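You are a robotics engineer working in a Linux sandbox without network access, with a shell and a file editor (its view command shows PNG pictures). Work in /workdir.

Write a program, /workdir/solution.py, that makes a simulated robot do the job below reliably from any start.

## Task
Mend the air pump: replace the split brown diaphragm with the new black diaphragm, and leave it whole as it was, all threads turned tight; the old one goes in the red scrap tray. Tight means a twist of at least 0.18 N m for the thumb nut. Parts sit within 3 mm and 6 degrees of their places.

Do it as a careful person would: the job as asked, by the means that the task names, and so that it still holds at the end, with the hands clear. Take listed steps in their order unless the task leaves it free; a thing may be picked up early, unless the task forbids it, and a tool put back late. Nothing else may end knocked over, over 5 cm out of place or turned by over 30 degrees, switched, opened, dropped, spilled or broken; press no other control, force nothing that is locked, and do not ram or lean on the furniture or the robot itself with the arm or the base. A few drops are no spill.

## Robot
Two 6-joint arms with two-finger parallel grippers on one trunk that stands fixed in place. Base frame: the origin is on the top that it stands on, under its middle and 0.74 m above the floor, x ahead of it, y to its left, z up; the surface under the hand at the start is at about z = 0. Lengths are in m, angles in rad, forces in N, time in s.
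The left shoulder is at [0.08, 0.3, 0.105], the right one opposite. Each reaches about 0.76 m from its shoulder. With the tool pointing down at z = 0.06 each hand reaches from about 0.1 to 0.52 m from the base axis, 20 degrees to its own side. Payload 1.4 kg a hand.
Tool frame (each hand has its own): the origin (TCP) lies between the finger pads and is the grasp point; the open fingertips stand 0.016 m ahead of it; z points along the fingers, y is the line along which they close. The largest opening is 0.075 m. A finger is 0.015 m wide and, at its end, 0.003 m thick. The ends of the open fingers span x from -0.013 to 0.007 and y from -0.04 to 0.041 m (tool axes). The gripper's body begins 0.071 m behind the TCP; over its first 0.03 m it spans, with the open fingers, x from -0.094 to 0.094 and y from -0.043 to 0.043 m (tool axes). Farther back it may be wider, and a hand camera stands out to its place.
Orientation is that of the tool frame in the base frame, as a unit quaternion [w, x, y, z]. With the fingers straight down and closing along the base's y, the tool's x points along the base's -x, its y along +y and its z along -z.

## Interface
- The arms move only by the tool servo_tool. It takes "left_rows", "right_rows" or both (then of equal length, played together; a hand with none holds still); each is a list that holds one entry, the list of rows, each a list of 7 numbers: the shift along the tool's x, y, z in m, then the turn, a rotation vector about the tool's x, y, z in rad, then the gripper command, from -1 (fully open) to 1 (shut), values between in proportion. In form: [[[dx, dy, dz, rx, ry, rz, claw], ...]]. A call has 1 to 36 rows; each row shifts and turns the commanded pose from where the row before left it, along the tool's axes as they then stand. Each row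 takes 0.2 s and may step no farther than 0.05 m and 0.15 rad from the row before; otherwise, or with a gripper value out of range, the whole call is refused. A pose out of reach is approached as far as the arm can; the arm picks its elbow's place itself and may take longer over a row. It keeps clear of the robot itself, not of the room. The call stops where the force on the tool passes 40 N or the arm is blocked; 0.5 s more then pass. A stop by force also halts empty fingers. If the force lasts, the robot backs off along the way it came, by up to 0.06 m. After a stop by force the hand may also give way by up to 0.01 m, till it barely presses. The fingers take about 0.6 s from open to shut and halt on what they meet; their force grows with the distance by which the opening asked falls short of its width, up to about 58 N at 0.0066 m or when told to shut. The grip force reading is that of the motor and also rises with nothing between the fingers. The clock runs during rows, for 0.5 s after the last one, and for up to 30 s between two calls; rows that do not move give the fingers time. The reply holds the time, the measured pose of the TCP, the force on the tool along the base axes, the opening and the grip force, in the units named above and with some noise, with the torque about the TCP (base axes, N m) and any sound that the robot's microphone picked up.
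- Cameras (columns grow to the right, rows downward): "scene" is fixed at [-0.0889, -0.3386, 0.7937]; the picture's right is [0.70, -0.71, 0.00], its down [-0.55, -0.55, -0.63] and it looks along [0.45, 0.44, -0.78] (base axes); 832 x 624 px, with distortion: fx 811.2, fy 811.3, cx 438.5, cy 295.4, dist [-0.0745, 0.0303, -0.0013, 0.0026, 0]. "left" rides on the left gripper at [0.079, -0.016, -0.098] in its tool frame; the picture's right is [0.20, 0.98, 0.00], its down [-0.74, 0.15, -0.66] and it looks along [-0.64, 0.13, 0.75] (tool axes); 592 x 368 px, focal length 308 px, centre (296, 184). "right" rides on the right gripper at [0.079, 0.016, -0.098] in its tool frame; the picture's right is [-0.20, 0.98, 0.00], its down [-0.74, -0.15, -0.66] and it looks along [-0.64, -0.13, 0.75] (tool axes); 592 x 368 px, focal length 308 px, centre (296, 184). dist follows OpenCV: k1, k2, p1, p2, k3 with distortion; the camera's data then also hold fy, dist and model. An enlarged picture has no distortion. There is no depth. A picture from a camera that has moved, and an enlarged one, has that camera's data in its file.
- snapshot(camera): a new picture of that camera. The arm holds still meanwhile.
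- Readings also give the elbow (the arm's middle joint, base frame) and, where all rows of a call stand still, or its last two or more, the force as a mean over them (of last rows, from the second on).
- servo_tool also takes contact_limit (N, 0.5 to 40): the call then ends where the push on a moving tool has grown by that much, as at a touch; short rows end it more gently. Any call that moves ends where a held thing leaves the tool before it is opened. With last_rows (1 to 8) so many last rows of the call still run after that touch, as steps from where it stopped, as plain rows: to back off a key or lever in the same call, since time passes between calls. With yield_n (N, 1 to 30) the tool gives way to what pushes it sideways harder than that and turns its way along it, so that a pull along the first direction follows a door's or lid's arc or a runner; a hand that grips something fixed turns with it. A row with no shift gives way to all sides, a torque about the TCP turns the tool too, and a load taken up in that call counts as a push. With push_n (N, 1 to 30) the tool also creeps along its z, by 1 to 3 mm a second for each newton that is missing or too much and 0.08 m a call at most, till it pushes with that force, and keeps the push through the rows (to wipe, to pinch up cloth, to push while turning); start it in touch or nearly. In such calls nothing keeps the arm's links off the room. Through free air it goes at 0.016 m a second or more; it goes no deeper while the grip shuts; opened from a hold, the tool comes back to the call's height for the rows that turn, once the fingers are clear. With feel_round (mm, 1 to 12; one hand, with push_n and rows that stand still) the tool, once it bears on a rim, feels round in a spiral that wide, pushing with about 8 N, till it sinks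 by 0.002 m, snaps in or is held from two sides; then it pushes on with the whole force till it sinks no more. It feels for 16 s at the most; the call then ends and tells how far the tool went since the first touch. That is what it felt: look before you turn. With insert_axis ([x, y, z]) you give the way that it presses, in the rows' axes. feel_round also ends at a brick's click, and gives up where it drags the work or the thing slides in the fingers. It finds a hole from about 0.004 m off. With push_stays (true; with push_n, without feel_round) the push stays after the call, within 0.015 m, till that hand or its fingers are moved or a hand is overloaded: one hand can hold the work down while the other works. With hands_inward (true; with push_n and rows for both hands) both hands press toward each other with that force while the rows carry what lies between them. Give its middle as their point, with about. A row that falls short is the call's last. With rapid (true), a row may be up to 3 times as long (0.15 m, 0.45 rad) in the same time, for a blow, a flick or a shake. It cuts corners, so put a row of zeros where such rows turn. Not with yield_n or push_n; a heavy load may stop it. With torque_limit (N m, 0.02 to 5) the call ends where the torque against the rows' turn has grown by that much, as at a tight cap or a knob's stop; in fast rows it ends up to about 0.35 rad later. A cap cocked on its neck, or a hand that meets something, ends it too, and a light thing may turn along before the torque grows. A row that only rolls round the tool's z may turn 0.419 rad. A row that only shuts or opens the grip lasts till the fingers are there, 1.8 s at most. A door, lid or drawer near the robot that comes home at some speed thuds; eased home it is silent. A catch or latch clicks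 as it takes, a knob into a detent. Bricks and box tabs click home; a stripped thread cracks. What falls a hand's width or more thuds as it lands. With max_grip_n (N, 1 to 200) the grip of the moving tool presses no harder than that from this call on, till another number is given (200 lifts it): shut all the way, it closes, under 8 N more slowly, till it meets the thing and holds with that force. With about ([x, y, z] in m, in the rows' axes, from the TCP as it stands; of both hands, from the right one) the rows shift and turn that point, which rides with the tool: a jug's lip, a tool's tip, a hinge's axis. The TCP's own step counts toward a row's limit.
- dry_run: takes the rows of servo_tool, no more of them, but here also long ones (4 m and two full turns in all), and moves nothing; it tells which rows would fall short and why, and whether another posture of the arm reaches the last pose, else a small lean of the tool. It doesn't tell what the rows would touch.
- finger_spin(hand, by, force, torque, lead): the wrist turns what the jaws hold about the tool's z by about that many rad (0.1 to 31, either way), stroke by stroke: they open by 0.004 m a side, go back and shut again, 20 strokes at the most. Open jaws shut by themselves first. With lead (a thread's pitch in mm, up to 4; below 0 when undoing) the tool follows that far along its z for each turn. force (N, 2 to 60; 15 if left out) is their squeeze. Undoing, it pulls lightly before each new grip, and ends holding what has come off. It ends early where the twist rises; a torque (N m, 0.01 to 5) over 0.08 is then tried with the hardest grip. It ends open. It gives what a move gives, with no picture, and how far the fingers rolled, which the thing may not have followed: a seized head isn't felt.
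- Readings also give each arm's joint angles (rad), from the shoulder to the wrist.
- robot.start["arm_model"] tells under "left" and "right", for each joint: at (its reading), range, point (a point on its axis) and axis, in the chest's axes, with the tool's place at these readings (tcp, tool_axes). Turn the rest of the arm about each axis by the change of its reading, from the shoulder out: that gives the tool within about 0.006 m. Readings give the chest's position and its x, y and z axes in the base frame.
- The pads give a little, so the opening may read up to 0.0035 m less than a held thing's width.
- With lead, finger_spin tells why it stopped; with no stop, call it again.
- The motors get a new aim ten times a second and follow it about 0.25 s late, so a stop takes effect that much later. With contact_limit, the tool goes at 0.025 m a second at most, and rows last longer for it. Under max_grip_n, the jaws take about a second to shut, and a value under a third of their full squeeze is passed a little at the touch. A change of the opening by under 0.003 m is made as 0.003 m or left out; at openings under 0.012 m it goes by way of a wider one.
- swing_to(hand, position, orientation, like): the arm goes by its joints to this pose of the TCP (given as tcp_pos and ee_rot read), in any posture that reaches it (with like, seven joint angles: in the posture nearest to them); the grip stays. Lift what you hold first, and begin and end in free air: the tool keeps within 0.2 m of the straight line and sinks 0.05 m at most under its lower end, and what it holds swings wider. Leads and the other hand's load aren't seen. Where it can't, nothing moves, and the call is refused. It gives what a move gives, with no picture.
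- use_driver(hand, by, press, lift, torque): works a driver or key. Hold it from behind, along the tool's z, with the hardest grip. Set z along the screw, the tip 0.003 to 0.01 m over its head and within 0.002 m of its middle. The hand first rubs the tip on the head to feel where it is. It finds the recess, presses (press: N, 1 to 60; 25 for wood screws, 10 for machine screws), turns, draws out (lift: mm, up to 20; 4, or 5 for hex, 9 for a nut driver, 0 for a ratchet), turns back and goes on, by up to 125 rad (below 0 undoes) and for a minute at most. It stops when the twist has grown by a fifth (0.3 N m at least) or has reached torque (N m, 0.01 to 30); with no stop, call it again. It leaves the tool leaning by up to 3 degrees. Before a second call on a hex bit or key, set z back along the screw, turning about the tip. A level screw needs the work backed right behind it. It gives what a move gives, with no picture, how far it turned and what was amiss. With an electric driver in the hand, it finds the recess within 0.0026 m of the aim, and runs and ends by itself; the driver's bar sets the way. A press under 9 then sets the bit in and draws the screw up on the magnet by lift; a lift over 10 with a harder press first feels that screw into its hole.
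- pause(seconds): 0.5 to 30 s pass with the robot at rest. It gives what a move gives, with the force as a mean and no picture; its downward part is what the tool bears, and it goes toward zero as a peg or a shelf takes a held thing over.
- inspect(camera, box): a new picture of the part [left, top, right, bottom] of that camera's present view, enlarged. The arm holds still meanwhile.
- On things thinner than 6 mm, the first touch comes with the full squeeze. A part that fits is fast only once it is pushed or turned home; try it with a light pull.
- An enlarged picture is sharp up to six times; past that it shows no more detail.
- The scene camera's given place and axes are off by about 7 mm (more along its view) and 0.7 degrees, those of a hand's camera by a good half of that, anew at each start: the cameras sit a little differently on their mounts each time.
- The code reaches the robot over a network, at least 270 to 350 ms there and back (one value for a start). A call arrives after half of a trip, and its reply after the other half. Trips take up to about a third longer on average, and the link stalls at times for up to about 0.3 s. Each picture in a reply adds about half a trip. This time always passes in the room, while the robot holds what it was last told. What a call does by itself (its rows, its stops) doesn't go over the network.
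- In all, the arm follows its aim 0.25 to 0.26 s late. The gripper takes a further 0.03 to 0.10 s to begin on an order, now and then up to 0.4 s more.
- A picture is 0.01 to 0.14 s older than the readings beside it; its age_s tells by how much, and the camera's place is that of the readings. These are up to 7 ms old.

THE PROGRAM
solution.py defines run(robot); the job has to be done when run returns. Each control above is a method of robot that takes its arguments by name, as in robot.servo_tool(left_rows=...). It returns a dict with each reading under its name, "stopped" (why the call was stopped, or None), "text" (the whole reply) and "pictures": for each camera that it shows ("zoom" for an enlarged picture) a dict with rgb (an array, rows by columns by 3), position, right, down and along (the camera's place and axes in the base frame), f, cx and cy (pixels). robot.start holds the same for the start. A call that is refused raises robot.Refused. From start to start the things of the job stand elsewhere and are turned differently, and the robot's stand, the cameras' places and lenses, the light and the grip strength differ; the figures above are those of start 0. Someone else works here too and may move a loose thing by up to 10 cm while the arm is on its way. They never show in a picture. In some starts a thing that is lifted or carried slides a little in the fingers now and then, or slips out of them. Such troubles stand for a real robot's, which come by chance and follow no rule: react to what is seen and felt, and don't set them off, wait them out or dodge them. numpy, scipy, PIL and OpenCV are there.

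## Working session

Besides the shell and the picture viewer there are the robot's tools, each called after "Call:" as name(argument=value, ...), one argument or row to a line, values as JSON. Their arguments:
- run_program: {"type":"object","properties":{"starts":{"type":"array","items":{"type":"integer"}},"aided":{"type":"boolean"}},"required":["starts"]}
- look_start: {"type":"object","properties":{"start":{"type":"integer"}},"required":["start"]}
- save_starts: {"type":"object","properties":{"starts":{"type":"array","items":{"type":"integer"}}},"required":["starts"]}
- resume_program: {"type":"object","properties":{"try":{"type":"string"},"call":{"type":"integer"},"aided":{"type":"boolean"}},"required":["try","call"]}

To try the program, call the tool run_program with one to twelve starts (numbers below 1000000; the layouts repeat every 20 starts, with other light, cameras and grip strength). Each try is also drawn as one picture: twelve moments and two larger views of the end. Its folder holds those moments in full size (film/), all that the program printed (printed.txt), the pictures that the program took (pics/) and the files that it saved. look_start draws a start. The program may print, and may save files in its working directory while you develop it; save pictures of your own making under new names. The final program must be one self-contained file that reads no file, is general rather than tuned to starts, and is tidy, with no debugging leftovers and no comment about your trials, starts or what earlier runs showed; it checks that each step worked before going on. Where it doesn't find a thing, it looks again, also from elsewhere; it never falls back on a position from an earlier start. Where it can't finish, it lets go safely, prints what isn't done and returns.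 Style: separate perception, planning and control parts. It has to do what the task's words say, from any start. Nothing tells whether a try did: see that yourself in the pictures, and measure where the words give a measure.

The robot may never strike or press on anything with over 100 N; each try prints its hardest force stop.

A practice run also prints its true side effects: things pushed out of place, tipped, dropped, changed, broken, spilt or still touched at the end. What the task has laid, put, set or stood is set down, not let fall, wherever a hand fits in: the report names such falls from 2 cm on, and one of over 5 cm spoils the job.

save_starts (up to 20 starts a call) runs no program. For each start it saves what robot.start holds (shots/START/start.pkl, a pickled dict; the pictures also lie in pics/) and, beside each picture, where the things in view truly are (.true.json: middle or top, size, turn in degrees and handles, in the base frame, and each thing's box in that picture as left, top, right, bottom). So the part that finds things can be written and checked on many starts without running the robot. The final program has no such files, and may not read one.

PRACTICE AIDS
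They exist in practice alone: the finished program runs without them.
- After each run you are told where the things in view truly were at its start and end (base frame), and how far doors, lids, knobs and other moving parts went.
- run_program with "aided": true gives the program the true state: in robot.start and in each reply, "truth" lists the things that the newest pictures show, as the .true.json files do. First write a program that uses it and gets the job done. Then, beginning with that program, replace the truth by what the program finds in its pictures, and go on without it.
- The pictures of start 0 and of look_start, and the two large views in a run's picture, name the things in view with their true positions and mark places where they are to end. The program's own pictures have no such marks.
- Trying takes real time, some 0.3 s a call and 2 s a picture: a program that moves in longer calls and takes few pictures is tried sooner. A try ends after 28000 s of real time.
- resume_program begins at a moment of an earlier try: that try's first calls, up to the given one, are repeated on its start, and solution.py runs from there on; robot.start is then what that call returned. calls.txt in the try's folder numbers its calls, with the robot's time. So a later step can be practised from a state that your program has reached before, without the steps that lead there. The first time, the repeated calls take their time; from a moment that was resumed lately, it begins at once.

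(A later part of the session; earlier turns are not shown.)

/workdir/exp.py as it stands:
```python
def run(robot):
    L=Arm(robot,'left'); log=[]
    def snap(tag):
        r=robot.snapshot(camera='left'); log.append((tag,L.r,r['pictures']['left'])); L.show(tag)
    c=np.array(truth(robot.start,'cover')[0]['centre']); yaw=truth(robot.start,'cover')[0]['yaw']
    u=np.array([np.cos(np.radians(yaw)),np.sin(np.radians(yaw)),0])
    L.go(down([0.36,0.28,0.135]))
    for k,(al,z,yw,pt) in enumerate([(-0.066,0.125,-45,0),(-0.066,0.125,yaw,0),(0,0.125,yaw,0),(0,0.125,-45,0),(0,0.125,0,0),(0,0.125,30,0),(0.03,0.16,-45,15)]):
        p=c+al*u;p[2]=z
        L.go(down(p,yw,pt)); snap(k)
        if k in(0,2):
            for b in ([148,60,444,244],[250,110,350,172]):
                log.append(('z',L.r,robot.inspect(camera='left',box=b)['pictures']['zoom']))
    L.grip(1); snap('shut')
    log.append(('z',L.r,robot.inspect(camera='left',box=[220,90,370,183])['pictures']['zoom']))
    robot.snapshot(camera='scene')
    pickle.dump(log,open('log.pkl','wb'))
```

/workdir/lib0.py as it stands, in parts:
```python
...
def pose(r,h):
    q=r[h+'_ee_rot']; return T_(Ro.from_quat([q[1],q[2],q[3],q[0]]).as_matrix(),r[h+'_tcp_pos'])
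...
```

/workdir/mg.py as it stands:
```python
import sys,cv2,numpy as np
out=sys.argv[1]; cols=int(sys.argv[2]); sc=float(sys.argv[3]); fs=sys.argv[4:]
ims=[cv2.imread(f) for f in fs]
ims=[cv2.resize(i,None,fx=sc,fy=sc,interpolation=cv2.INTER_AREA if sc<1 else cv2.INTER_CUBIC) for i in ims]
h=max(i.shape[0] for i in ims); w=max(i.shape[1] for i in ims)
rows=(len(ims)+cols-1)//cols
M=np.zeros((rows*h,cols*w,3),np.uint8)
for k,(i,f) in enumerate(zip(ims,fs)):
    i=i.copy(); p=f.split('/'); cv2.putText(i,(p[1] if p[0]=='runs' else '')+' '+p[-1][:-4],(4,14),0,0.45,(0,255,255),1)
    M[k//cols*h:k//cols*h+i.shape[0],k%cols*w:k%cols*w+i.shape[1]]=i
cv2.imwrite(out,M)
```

```bash
cd /workdir; d=$(ls -d runs/* | tail -1); ls $d $d/pics; python3 mg.py v/a.png 3 1 $(ls $d/pics/*left.png | tail -8); python3 mg.py v/b.png 2 1 $d/pics/*zoom.png $(ls $d/pics/*scene.png | tail -1)
```

```text
runs/005_start4:
calls.txt
film
film.png
log.pkl
pics
printed.txt
solution.py

runs/005_start4/pics:
000_left.json
000_left.png
000_right.json
000_right.png
000_scene.json
000_scene.png
006_left.json
006_left.png
007_zoom.json
007_zoom.png
008_zoom.json
008_zoom.png
012_left.json
012_left.png
015_left.json
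015_left.png
016_zoom.json
016_zoom.png
017_zoom.json
017_zoom.png
021_left.json
021_left.png
023_left.json
023_left.png
026_left.json
026_left.png
029_left.json
029_left.png
032_left.json
032_left.png
033_zoom.json
033_zoom.png
034_scene.json
034_scene.png
```

View /workdir/v/a.png

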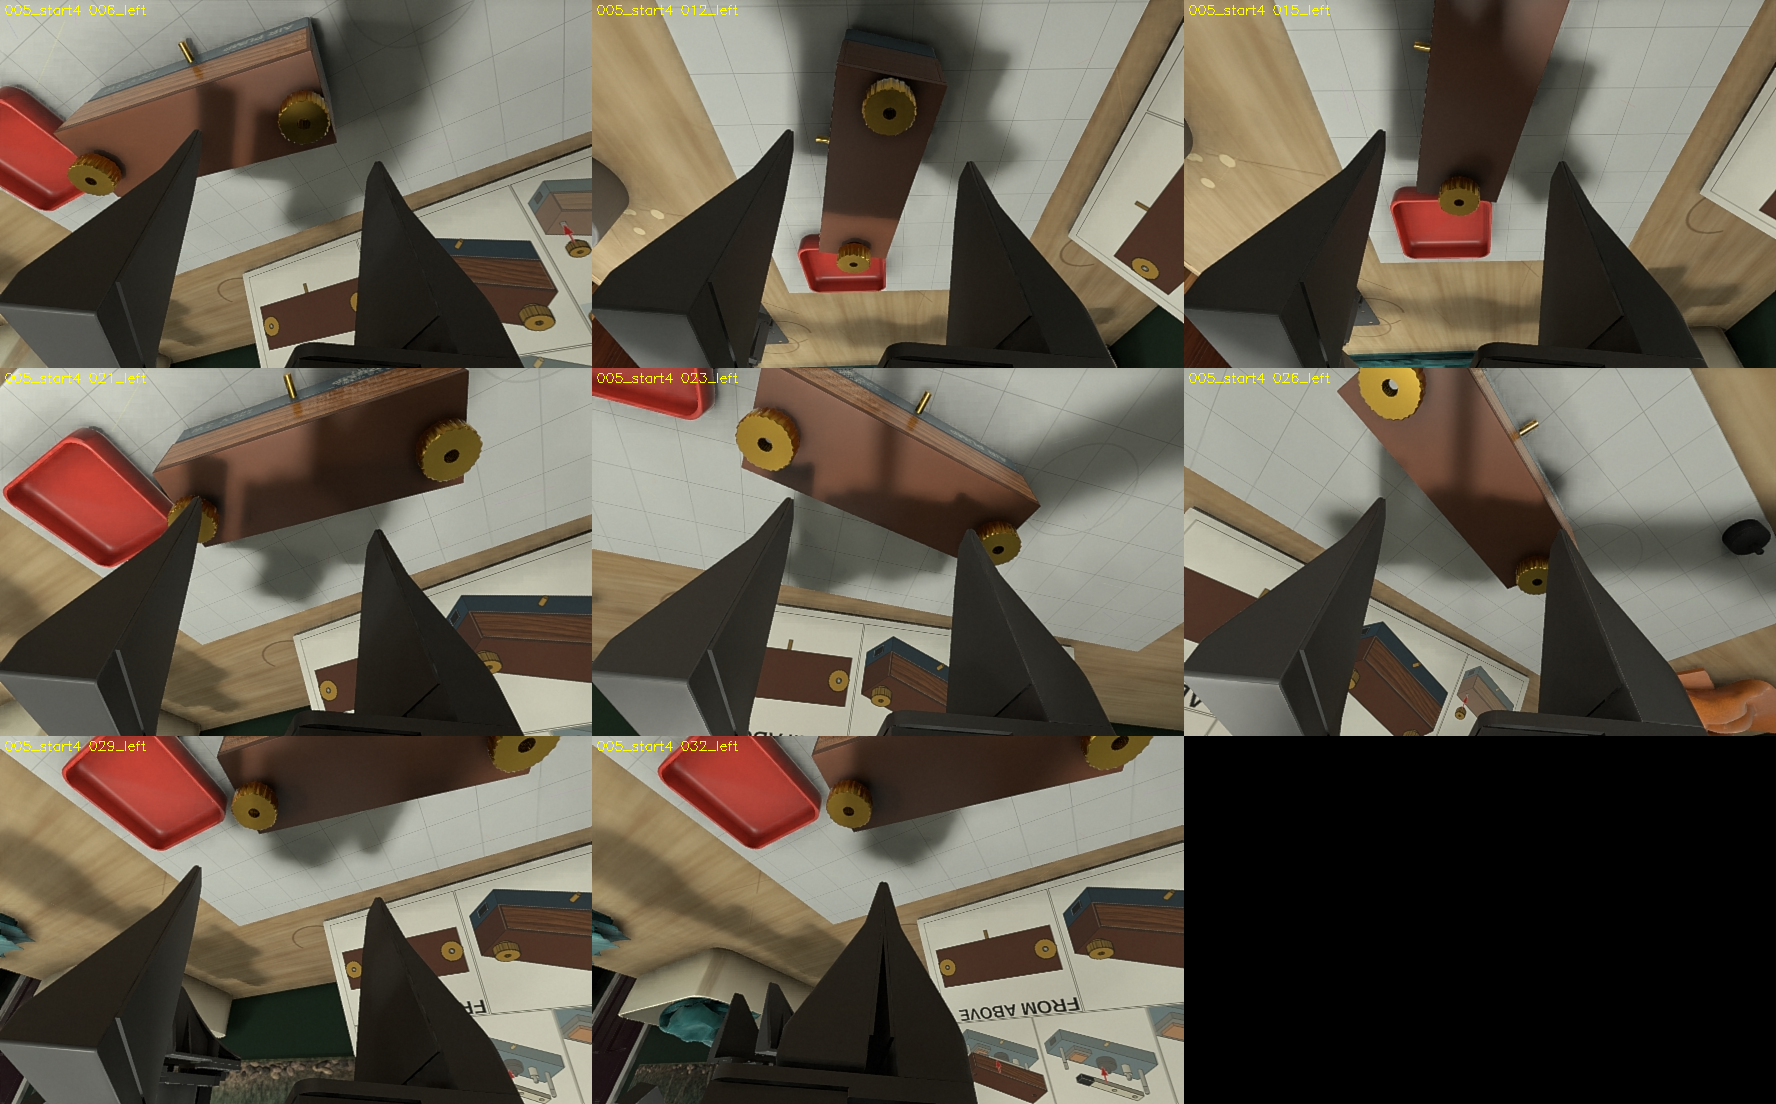

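View /workdir/v/b.png

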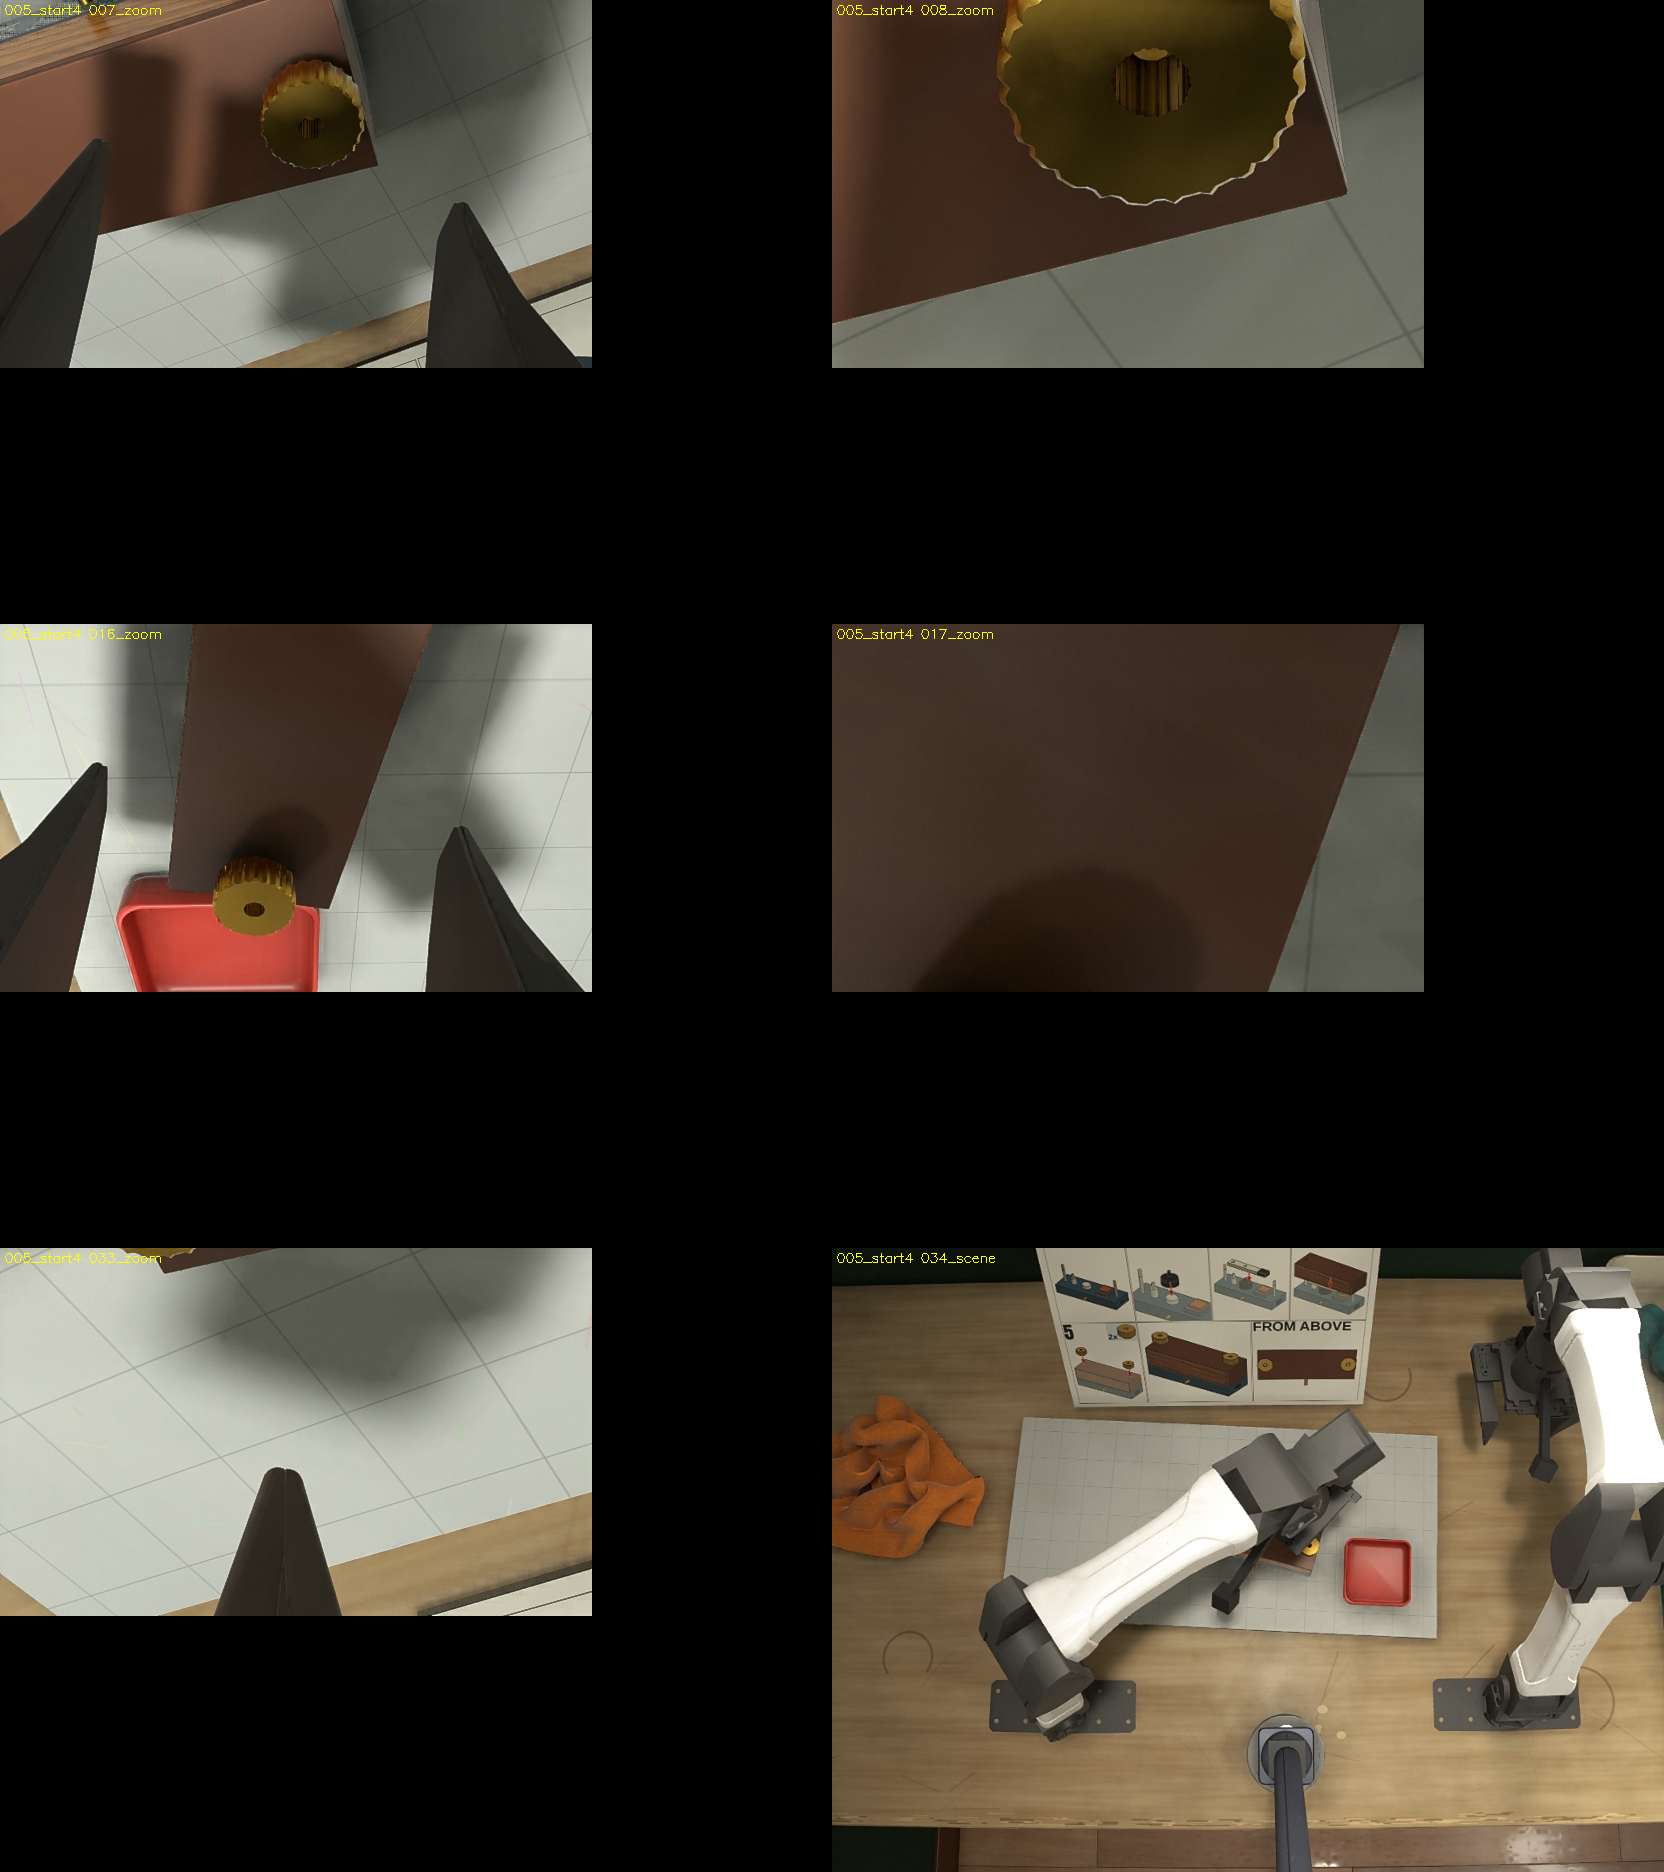

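```bash
cd /workdir
cat > rect.py <<'E'
import pickle,cv2,numpy as np,json
def proj(p,X):
    d=X-p['position']; x=d@p['right']/(d@p['along']); y=d@p['down']/(d@p['along'])
    if 'dist' in p:
        k1,k2,p1,p2,k3=p['dist']; r=x*x+y*y; s=1+k1*r+k2*r*r+k3*r**3
        x,y=x*s+2*p1*x*y+p2*(r+2*x*x),y*s+p1*(r+2*y*y)+2*p2*x*y
    return p['f']*x+p['cx'],p.get('fy',p['f'])*y+p['cy']
ims=[]
for s in (4,9,14,0,12,17,3,19):
    st=pickle.load(open(f'shots/{s}/start.pkl','rb')); p=st['pictures']['scene']
    t={x['name']:x for x in json.load(open(f'shots/{s}/pics/000_scene.true.json'))['things']}['grey project board']
    y=np.radians(t['yaw']);u=np.array([np.cos(y),np.sin(y),0]);v=np.array([-u[1],u[0],0])
    a,b=np.meshgrid(np.arange(-320,320,.8)/1e3,-np.arange(-160,160,.8)/1e3)
    X=np.array(t['centre'][:2]+[0.009])+a[...,None]*u+b[...,None]*v
    U,V=proj(p,X); im=cv2.remap(p['rgb'],U.astype('f'),V.astype('f'),cv2.INTER_CUBIC)
    g=np.log(im.astype('f').mean(2)+3); h=np.clip(128+900*(g-cv2.GaussianBlur(g,(0,0),3)),0,255).astype(np.uint8); ims.append(h)
cv2.imwrite('v/a.png',np.vstack([np.hstack(ims[i:i+2]) for i in range(0,8,2)]))
E
python3 rect.py
```

```text
(no output)
```

View /workdir/v/a.png

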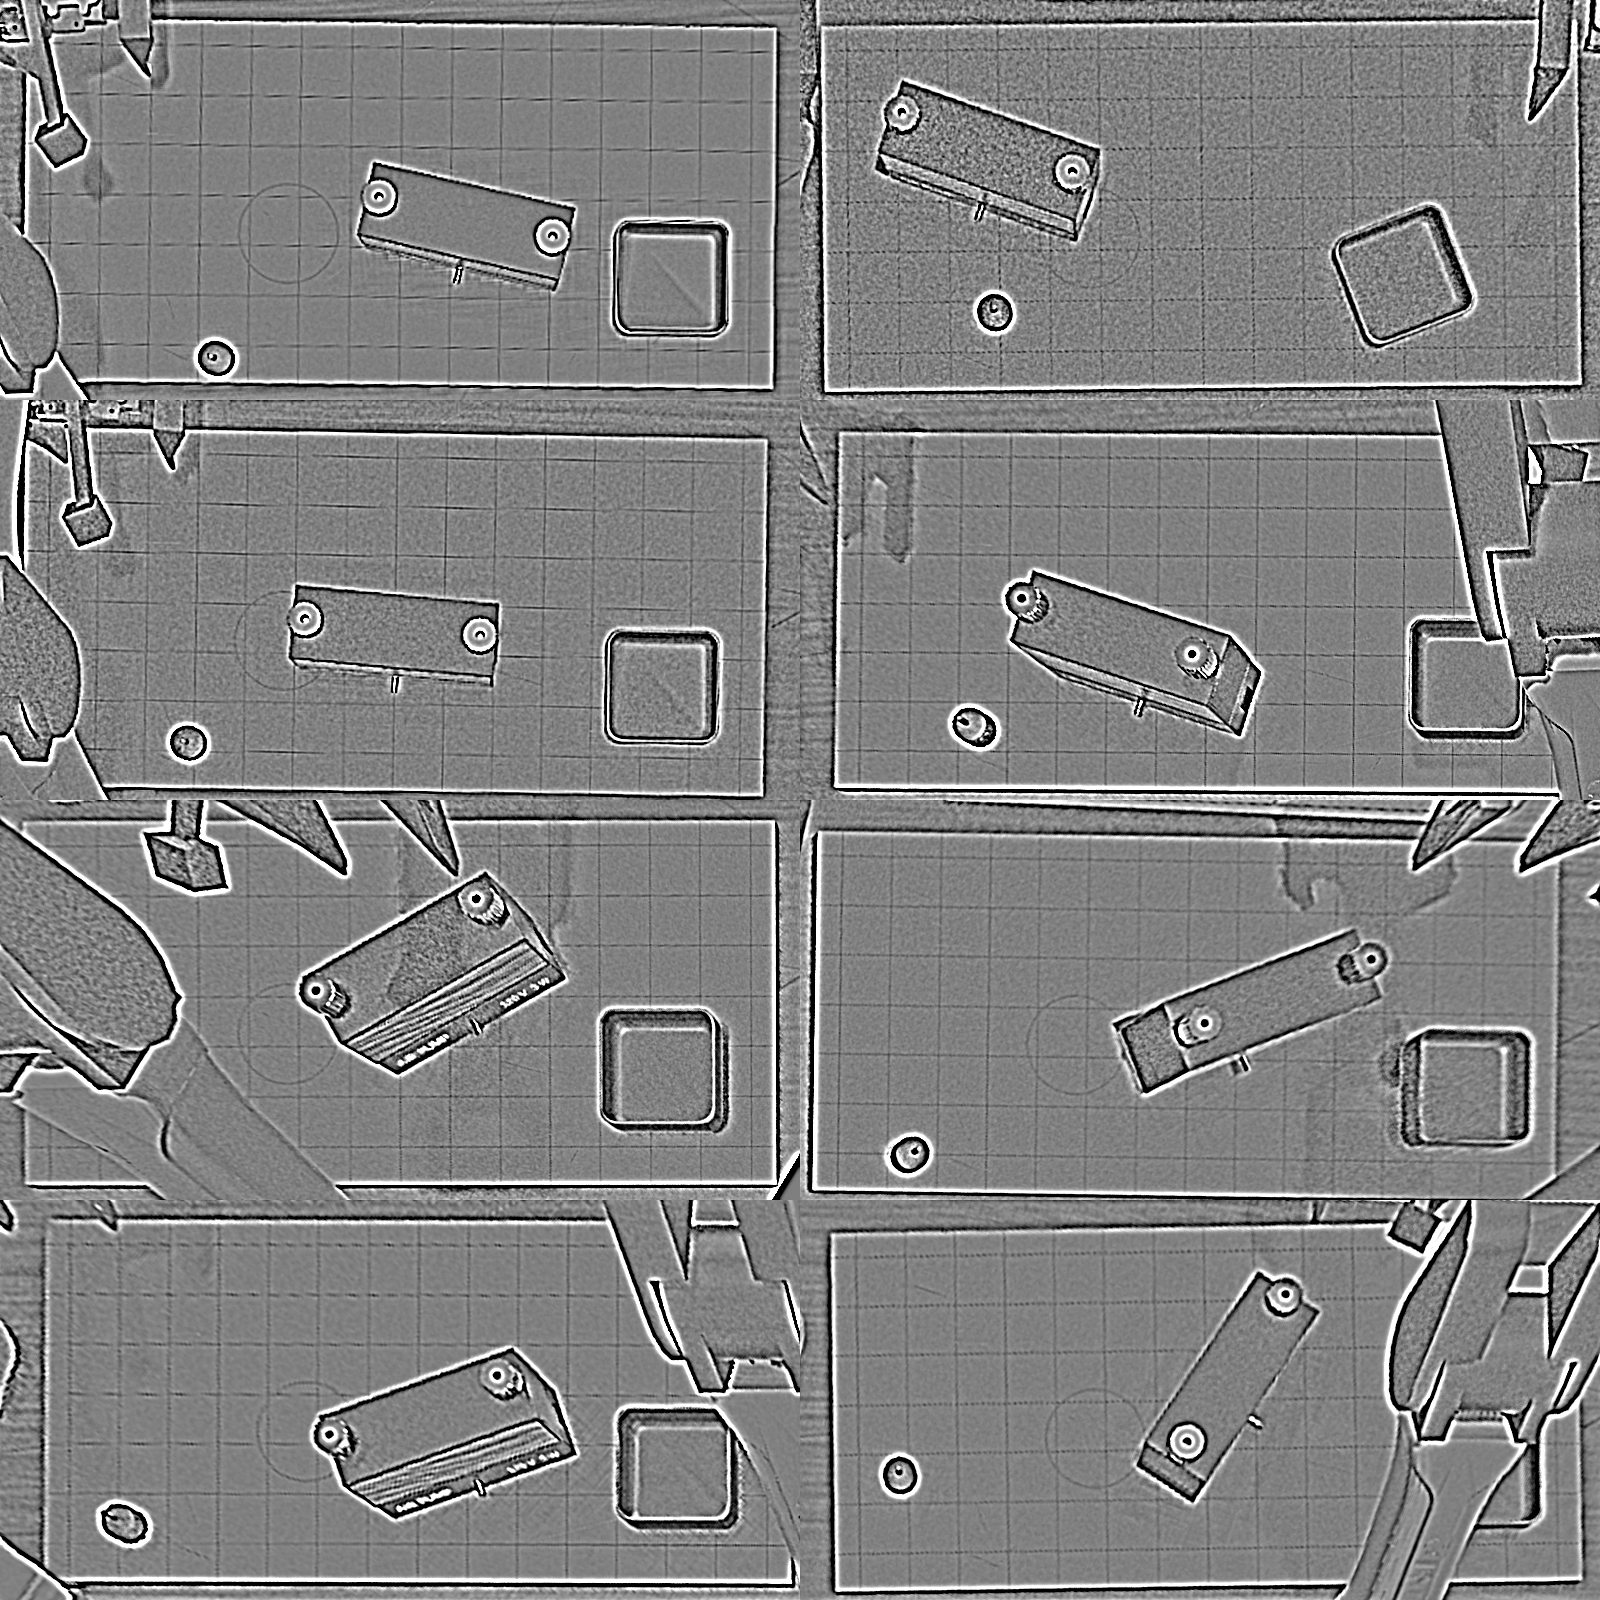

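```bash
cd /workdir; cat > vis0.py <<'E'
import numpy as np, cv2
from scipy.spatial.transform import Rotation as Ro
PITCH=np.array([0.04,0.04]); BOARD_Z=0.009
def rot(v): return cv2.Rodrigues(np.asarray(v,float))[0]
def rotvec(R): return Ro.from_matrix(R).as_rotvec()
def frame(R=np.eye(3),p=(0,0,0)):
    T=np.eye(4);T[:3,:3]=R;T[:3,3]=p;return T
def flat(x,y,z,yaw): return frame(rot([0,0,yaw]),(x,y,z))
def apply(T,P): return np.asarray(P)@T[:3,:3].T+T[:3,3]
inv=np.linalg.inv
class View:
    def __init__(s,p):
        s.f=float(p['f']); s.c=np.array([p['cx'],p['cy']],float)-0.5
        s.rgb=np.ascontiguousarray(p['rgb'])
        if p.get('dist') is not None:
            K=np.array([[s.f,0,s.c[0]],[0,p['fy'],s.c[1]],[0,0,1]]);K2=K.copy();K2[1,1]=s.f
            s.rgb=cv2.undistort(s.rgb,K,np.array(p['dist'],float),None,K2)
        u,_,vt=np.linalg.svd(np.array([p['right'],p['down'],p['along']],float).T)
        s.given=frame(u@vt,p['position']); s.T=s.given.copy()
        s.h,s.w=s.rgb.shape[:2]
    def project(s,P,T=None):
        C=apply(inv(s.T if T is None else T),P); return C[...,:2]/np.maximum(C[...,2:],1e-3)*s.f+s.c
    def rays(s,uv):
        uv=np.asarray(uv,float); return np.concatenate([(uv-s.c)/s.f,np.ones(uv.shape[:-1]+(1,))],-1)
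    def on_plane(s,uv,z,T=None):
        T=s.T if T is None else T
        d=s.rays(uv)@T[:3,:3].T; return T[:3,3]+d*((z-T[2,3])/np.minimum(d[...,2:],-1e-3))
def sample(img,uv):
    sh=uv.shape[:-1]; m=uv.reshape(-1,uv.shape[-2] if uv.ndim>2 else 1,2).astype(np.float32)
    return cv2.remap(img,m[...,0],m[...,1],cv2.INTER_LINEAR,borderMode=cv2.BORDER_REPLICATE).reshape(sh+img.shape[2:])
def ridges(v,sig=1.1):
    rgb=v.rgb.astype(np.float32); g=np.log(rgb.mean(2)+12)
    s=cv2.GaussianBlur(g,(0,0),sig)
    d=lambda a,i,j: cv2.Sobel(a,cv2.CV_32F,i,j,ksize=3)/(8 if i+j==1 else 4)
    xx,yy,xy=d(s,2,0),d(s,0,2),d(s,1,1)
    lam=(xx+yy)/2+np.hypot((xx-yy)/2,xy)
    keep=np.clip(lam,0,0.02)
    a,b=[cv2.GaussianBlur(k,(0,0),2.0) for k in (xx-yy,2*xy)]
    ang=0.5*np.arctan2(b,a); nx,ny=np.cos(ang),np.sin(ang)
    t=-(d(s,1,0)*nx+d(s,0,1)*ny)/np.maximum(lam,1e-6)
    ok=(np.hypot(a,b)>0.0015)&(lam>0.002)&(np.abs(t)<0.6)
    ok[:4]=ok[-4:]=False; ok[:,:4]=ok[:,-4:]=False
    j,i=np.nonzero(ok); n=np.c_[nx[j,i],ny[j,i]]; uv=np.c_[i,j]+n*t[j,i,None]
    if len(uv)==0: return uv,n
    uv,n=uv[:30000],n[:30000]
    l,c,r=[sample(s,uv+k*n*3*sig) for k in(-1,0,1)]
    col=sample(cv2.GaussianBlur(rgb,(0,0),2),uv); sat=(col.max(1)-col.min(1))/(col.max(1)+5)
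    depth=np.minimum(l,r)-c
    ok=(depth>0.008)&(depth<0.25)&(np.abs(l-r)<0.05+depth)&(sat<0.3)&(col.mean(1)>45)
    return uv[ok],n[ok]
def fit_grid(v,T0,phase=(0,0),dbg=None):
    """T0 camera in board-aligned frame"""
    uv,n=ridges(v)
    P=v.on_plane(uv,BOARD_Z,T0); ok=np.linalg.norm(P-T0[:3,3],axis=1)<max(0.5,1.6*T0[2,3])
    uv,n=uv[ok],n[ok]; ray=v.rays(uv); R=T0[:3,:3].copy()
    def slant(R):
        e=[]
        for k in(1,0):
            a=R[k]; d=a[:2]-ray[:,:2]*a[2]; d/=np.linalg.norm(d,axis=1)[:,None]; e.append((d*n).sum(1))
        return np.array(e).T
    for c in(.2,.15,.1,.07,.05,.04):
        e=slant(R); fam=np.abs(e).argmin(1); ix=np.arange(len(e)); e=e[ix,fam]
        J=np.array([(slant(rot(1e-4*np.eye(3)[k])@R)[ix,fam]-e)/1e-4 for k in range(3)]).T
        w=1/(1+(e/c)**2)**2
        R=rot(-np.linalg.solve((J.T*w)@J+np.eye(3)*0.5,(J.T*w)@e))@R
    ok=np.abs(e)<0.15; uv,n,fam,ray=uv[ok],n[ok],fam[ok],ray[ok]; ix=np.arange(len(uv))
    d=ray@R.T; q=(d[:,:2]/-np.minimum(d[:,2:],-1e-3))[ix,fam]
    hs=T0[2,3]-BOARD_Z+np.arange(-0.025,0.025,0.001)
    S=np.array([np.exp(2j*np.pi*hs[:,None]*q[fam==k]/PITCH[k]).sum(1) for k in(0,1)])
    b=np.abs(S).sum(0).argmax()
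    xy=np.array(phase)-np.angle(S[:,b])/(2*np.pi)*PITCH
    mid=v.on_plane(np.median(uv,0),BOARD_Z,T0)
    pivot=T0[:3,3]+T0[:3,:3]@[0,0,0.12 if T0[2,3]<.5 else 0]; want=pivot-R@[0,0,0.12 if T0[2,3]<.5 else 0]
    xy+=PITCH*np.round((want[:2]-xy)/PITCH)
    T=frame(R,[*xy,hs[b]+BOARD_Z]); ph=np.array(phase)[fam]; pt=PITCH[fam]
    def res(T,line):
        N=np.zeros((len(uv),3)); N[ix,fam]=T[2,3]-BOARD_Z; N[:,2]=line-T[:2,3][fam]; N=N@T[:3,:3]
        return (N*ray).sum(1)/np.linalg.norm(N[:,:2],axis=1)*v.f
    for c in(4,3,2,1.5,1,.7,.5,.5):
        x=v.on_plane(uv,BOARD_Z,T)[ix,fam]; line=ph+pt*np.round((x-ph)/pt); e=res(T,line)
        def step(T,x): return frame(rot(x[3:])@T[:3,:3],T[:3,3]+x[:3])
        J=np.array([(res(step(T,1e-5*np.eye(6)[k]),line)-e)/1e-5 for k in range(6)]).T
        w=1/(1+(e/c)**2)**2; H=(J.T*w)@J
        T=step(T,-np.linalg.solve(H+np.eye(6)*1e2,(J.T*w)@e))
    good=np.abs(e)<1
    if dbg is not None: dbg.update(uv=uv,e=e,fam=fam,line=line,T=T)
    return T,[(good&(fam==k)).sum() for k in(0,1)],np.sqrt(np.diag(inv(H+np.eye(6)))),np.std(e[good])
E
cat > t1.py <<'E'
from vis0 import *
import pickle,json,time
np.set_printoptions(precision=2,suppress=True,linewidth=200)
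log=pickle.load(open('runs/005_start4/log.pkl','rb'))
B=flat(0.309,0.085,0,np.radians(-93))
st=pickle.load(open('shots/4/start.pkl','rb'))
log=[('s',st,st['pictures']['scene']),('l',st,st['pictures']['left'])]+log
ims=[]
for tag,r,p in log:
    if tag=='z': continue
    v=View(p); d={}; t=time.time()
    T,n,sd,rms=fit_grid(v,inv(B)@v.given,phase=(0.0,0.005),dbg=d); T=B@T
    tcp=np.array(r['left_tcp_pos']); E=T@inv(v.given)
    print(tag,'dtcp',(apply(E,tcp)-tcp)*1e3,'dcam',(T[:3,3]-v.given[:3,3])*1e3,'rot',np.degrees(rotvec(E[:3,:3])),'in cam',np.degrees(v.given[:3,:3].T@rotvec(E[:3,:3])),n,sd[:3]*1e3,'%.2f'%rms,r['left_joint angles'],'%.2f'%(time.time()-t))
    im=v.rgb[:,:,::-1].copy()
    for u,e in zip(d['uv'],d['e']): im[int(u[1]+.5),int(u[0]+.5)]=(0,255,0) if abs(e)<1 else (0,0,255)
    if tag!='s': ims.append(im)
cv2.imwrite('v/a.png',np.vstack([np.hstack(ims[i:i+3]) for i in range(0,9,3)]))
E
python3 t1.py
```

```text
s dtcp [37.4  75.44  9.01] dcam [ -4.55  43.53 -17.9 ] rot [ 1.69 -3.13  1.07] in cam [ 3.1  -1.91 -0.72] [np.int64(917), np.int64(774)] [1.15 1.6  0.96] 0.51 [0.007, 0.45, 0.0, 1.321, 1.403, 1.567, 0.007] 0.10
l dtcp [-1.98  2.34 -2.62] dcam [-6.39  2.77 -6.03] rot [-0.47 -2.63  0.27] in cam [-2.48 -0.59 -0.84] [np.int64(730), np.int64(938)] [0.24 0.35 0.27] 0.27 [0.007, 0.45, 0.0, 1.321, 1.403, 1.567, 0.007] 0.04
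0 dtcp [-2.38 -3.86 -4.32] dcam [-4.89 -0.68 -7.61] rot [-1.94 -1.48  0.04] in cam [-2.3  -0.59 -0.56] [np.int64(964), np.int64(1137)] [0.15 0.16 0.09] 0.32 [0.716, 0.332, 0.0, 1.435, 1.379, 1.567, -0.07] 0.04
1 dtcp [-2.53 -7.12 -3.95] dcam [-4.51 -3.89 -6.6 ] rot [-1.92 -1.05  0.15] in cam [-1.85  0.98  0.65] [np.int64(872), np.int64(704)] [0.15 0.28 0.11] 0.22 [0.829, 0.243, 0.0, 1.56, 1.342, 1.573, -1.007] 0.03
2 dtcp [-3.2  -7.62 -4.55] dcam [-4.67 -4.32 -7.34] rot [-1.98 -0.73  0.18] in cam [-1.93  0.76  0.41] [np.int64(849), np.int64(691)] [0.17 0.28 0.11] 0.18 [0.979, 0.401, 0.0, 1.337, 1.4, 1.571, -0.855] 0.03
3 dtcp [-3.87 -5.05 -5.2 ] dcam [-5.87 -1.96 -8.1 ] rot [-1.81 -1.24 -0.08] in cam [-2.03 -0.68 -0.49] [np.int64(700), np.int64(1006)] [0.18 0.16 0.1 ] 0.30 [0.873, 0.473, 0.0, 1.239, 1.429, 1.573, 0.089] 0.04
4 dtcp [-5.22 -2.96 -4.26] dcam [-7.46 -0.1  -5.64] rot [-1.66 -1.33 -0.05] in cam [-0.96 -1.47 -1.21] [np.int64(1091), np.int64(1192)] [0.11 0.15 0.11] 0.26 [0.792, 0.417, 0.0, 1.321, 1.408, 1.573, 0.794] 0.04
5 dtcp [-6.8  -3.23 -2.81] dcam [-9.11 -0.46 -2.78] rot [-1.57 -1.31 -0.11] in cam [ 0.06 -1.62 -1.26] [np.int64(1105), np.int64(1088)] [0.12 0.17 0.1 ] 0.25 [0.759, 0.326, 0.0, 1.445, 1.368, 1.569, 1.281] 0.04
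6 dtcp [-3.05 -4.81 -2.82] dcam [-4.23 -2.7  -5.97] rot [-1.62 -0.99 -0.05] in cam [-1.71 -0.57 -0.57] [np.int64(408), np.int64(624)] [0.36 0.37 0.28] 0.20 [0.946, 0.3, 0.0, 1.328, 1.255, 1.607, 0.152] 0.03
shut dtcp [-3.33 -5.36 -2.9 ] dcam [-4.45 -3.19 -6.08] rot [-1.61 -0.99 -0.11] in cam [-1.72 -0.61 -0.53] [np.int64(388), np.int64(668)] [0.37 0.36 0.29] 0.18 [0.948, 0.297, 0.0, 1.326, 1.257, 1.607, 0.152] 0.03
```

View /workdir/v/a.png

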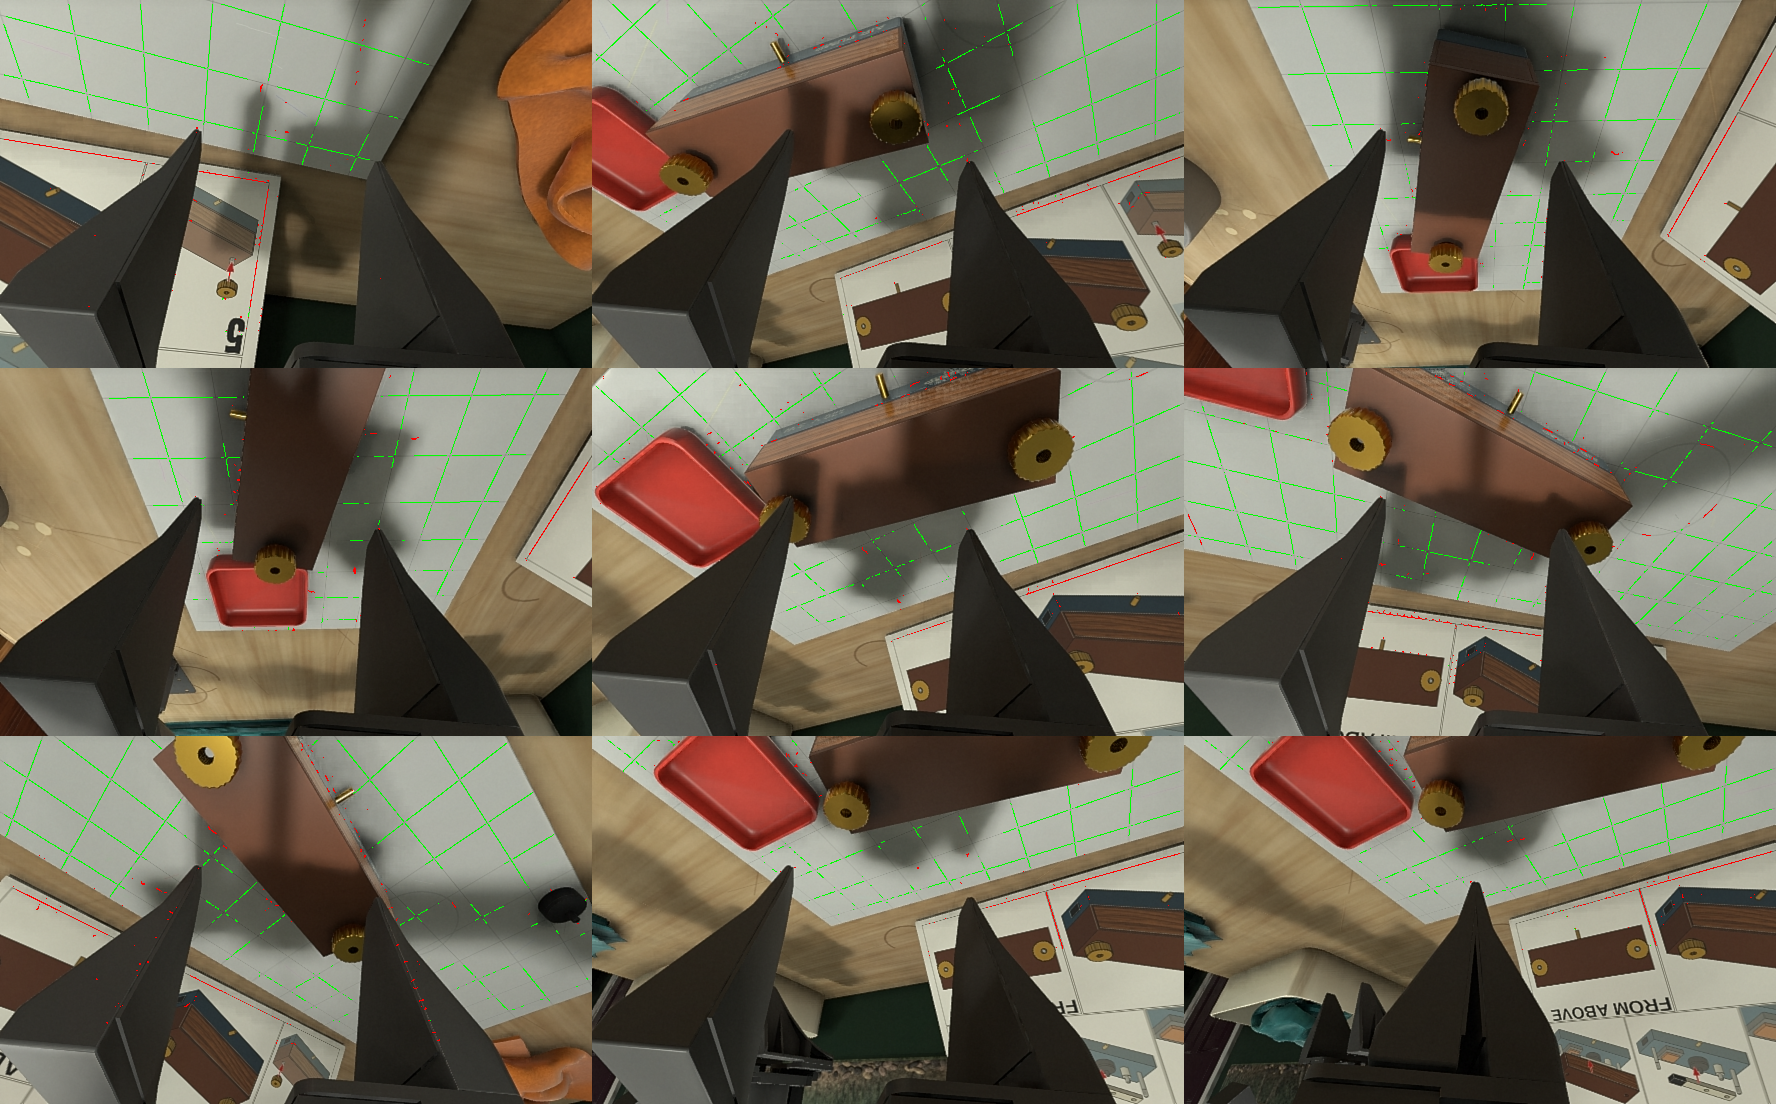

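```bash
cd /workdir
cat > t2.py <<'E'
from vis0 import *
from lib0 import pose
import pickle,json,time
np.set_printoptions(precision=2,suppress=True,linewidth=200)
ims=[]
for s in range(20):
    st=pickle.load(open(f'shots/{s}/start.pkl','rb')); o=''
    for h in('left','right'):
        v=View(st['pictures'][h]); M=inv(pose(st,h))@v.given
        o+=f" | {M[:3,3]*1e3} {np.degrees(rotvec(M[:3,:3]))} {v.f} {v.c} {'dist' in st['pictures'][h]} {v.rgb.shape[:2]}"
        if s<10: ims.append(v.rgb[80:,:,::-1])
    print(s,o,st['pictures']['scene']['f'],st['pictures']['scene']['rgb'].shape)
cv2.imwrite('v/a.png',cv2.resize(np.vstack([np.hstack(ims[i:i+4]) for i in range(0,20,4)]),None,fx=.75,fy=.75,interpolation=cv2.INTER_AREA))
E
python3 t2.py
```

```text
0  | [ 78.72 -16.15 -96.68] [-34.43 -28.    74.65] 307.9 [295.5 183.5] False (368, 592) | [ 77.7   16.1  -98.73] [-29.52 -36.32  96.85] 307.9 [295.5 183.5] False (368, 592) 811.2 (624, 832, 3)
1  | [ 78.82 -16.84 -96.43] [-34.49 -27.91  74.63] 307.9 [295.5 183.5] False (368, 592) | [ 78.9   17.8  -99.11] [-29.51 -36.19  96.81] 307.9 [295.5 183.5] False (368, 592) 813.6 (624, 832, 3)
2  | [ 78.41 -17.05 -96.88] [-34.3  -27.88  74.71] 307.9 [295.5 183.5] False (368, 592) | [ 79.67  16.46 -98.94] [-29.45 -36.26  96.8 ] 307.9 [295.5 183.5] False (368, 592) 813.6 (624, 832, 3)
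3  | [ 78.82 -17.05 -96.88] [-34.54 -27.94  74.72] 307.9 [295.5 183.5] False (368, 592) | [ 79.47  17.06 -98.99] [-29.61 -36.18  96.85] 307.9 [295.5 183.5] False (368, 592) 813.6 (624, 832, 3)
4  | [ 78.13 -16.29 -96.74] [-34.4  -28.13  74.63] 307.9 [295.5 183.5] False (368, 592) | [ 79.23  15.14 -98.87] [-29.52 -36.3   96.81] 307.9 [295.5 183.5] False (368, 592) 726.2 (624, 832, 3)
5  | [ 78.86 -15.79 -96.34] [-34.34 -27.81  74.81] 307.9 [295.5 183.5] False (368, 592) | [ 77.08  16.45 -98.98] [-29.35 -36.04  96.93] 307.9 [295.5 183.5] False (368, 592) 813.6 (624, 832, 3)
6  | [ 78.35 -16.79 -97.05] [-34.38 -27.93  74.67] 307.9 [295.5 183.5] False (368, 592) | [ 79.59  16.2  -98.54] [-29.47 -36.34  96.79] 307.9 [295.5 183.5] False (368, 592) 813.6 (624, 832, 3)
7  | [ 78.32 -16.64 -96.69] [-34.52 -27.95  74.67] 307.9 [295.5 183.5] False (368, 592) | [ 79.33  15.71 -98.63] [-29.49 -36.33  96.87] 307.9 [295.5 183.5] False (368, 592) 813.6 (624, 832, 3)
8  | [ 77.64 -16.69 -95.75] [-34.45 -27.96  74.7 ] 307.9 [295.5 183.5] False (368, 592) | [ 79.52  16.63 -98.84] [-29.53 -36.13  96.84] 307.9 [295.5 183.5] False (368, 592) 813.6 (624, 832, 3)
9  | [ 78.01 -16.04 -96.41] [-34.36 -27.83  74.75] 307.9 [295.5 183.5] False (368, 592) | [ 78.37  15.03 -98.78] [-29.59 -36.22  96.92] 307.9 [295.5 183.5] False (368, 592) 813.6 (624, 832, 3)
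10  | [ 79.03 -16.59 -96.57] [-34.49 -28.04  74.69] 307.9 [295.5 183.5] False (368, 592) | [ 78.3   17.5  -98.78] [-29.5  -36.31  96.78] 307.9 [295.5 183.5] False (368, 592) 813.6 (624, 832, 3)
11  | [ 78.22 -15.84 -96.66] [-34.36 -28.06  74.68] 307.9 [295.5 183.5] False (368, 592) | [ 78.79  15.5  -98.37] [-29.41 -36.35  96.75] 307.9 [295.5 183.5] False (368, 592) 813.6 (624, 832, 3)
12  | [ 78.28 -16.75 -96.9 ] [-34.4  -28.02  74.69] 307.9 [295.5 183.5] False (368, 592) | [ 79.84  16.61 -98.85] [-29.52 -36.38  96.84] 307.9 [295.5 183.5] False (368, 592) 813.6 (624, 832, 3)
13  | [ 79.32 -16.75 -96.87] [-34.35 -28.03  74.66] 307.9 [295.5 183.5] False (368, 592) | [ 78.13  17.21 -98.88] [-29.45 -36.31  96.85] 307.9 [295.5 183.5] False (368, 592) 810.2 (624, 832, 3)
14  | [ 78.25 -16.4  -96.92] [-34.28 -27.99  74.66] 307.9 [295.5 183.5] False (368, 592) | [ 79.69  15.9  -98.41] [-29.51 -36.38  96.72] 307.9 [295.5 183.5] False (368, 592) 770.4 (624, 832, 3)
15  | [ 78.83 -16.75 -97.33] [-34.28 -27.9   74.68] 307.9 [295.5 183.5] False (368, 592) | [ 79.29  17.   -98.6 ] [-29.49 -36.24  96.83] 307.9 [295.5 183.5] False (368, 592) 813.6 (624, 832, 3)
16  | [ 78.23 -16.04 -97.21] [-34.35 -27.97  74.69] 307.9 [295.5 183.5] False (368, 592) | [ 78.8   15.76 -98.44] [-29.47 -36.33  96.8 ] 307.9 [295.5 183.5] False (368, 592) 788.0 (624, 832, 3)
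17  | [ 78.12 -16.14 -96.5 ] [-34.33 -27.94  74.55] 307.9 [295.5 183.5] False (368, 592) | [ 79.21  15.   -99.19] [-29.48 -36.26  96.77] 307.9 [295.5 183.5] False (368, 592) 813.6 (624, 832, 3)
18  | [ 79.02 -16.64 -97.08] [-34.53 -27.96  74.69] 307.9 [295.5 183.5] False (368, 592) | [ 78.8   17.6  -98.92] [-29.52 -36.28  96.81] 307.9 [295.5 183.5] False (368, 592) 813.6 (624, 832, 3)
19  | [ 78.55 -15.79 -96.79] [-34.46 -27.82  74.75] 307.9 [295.5 183.5] False (368, 592) | [ 77.65  15.73 -98.81] [-29.49 -36.09  96.91] 307.9 [295.5 183.5] False (368, 592) 686.5 (624, 832, 3)
```

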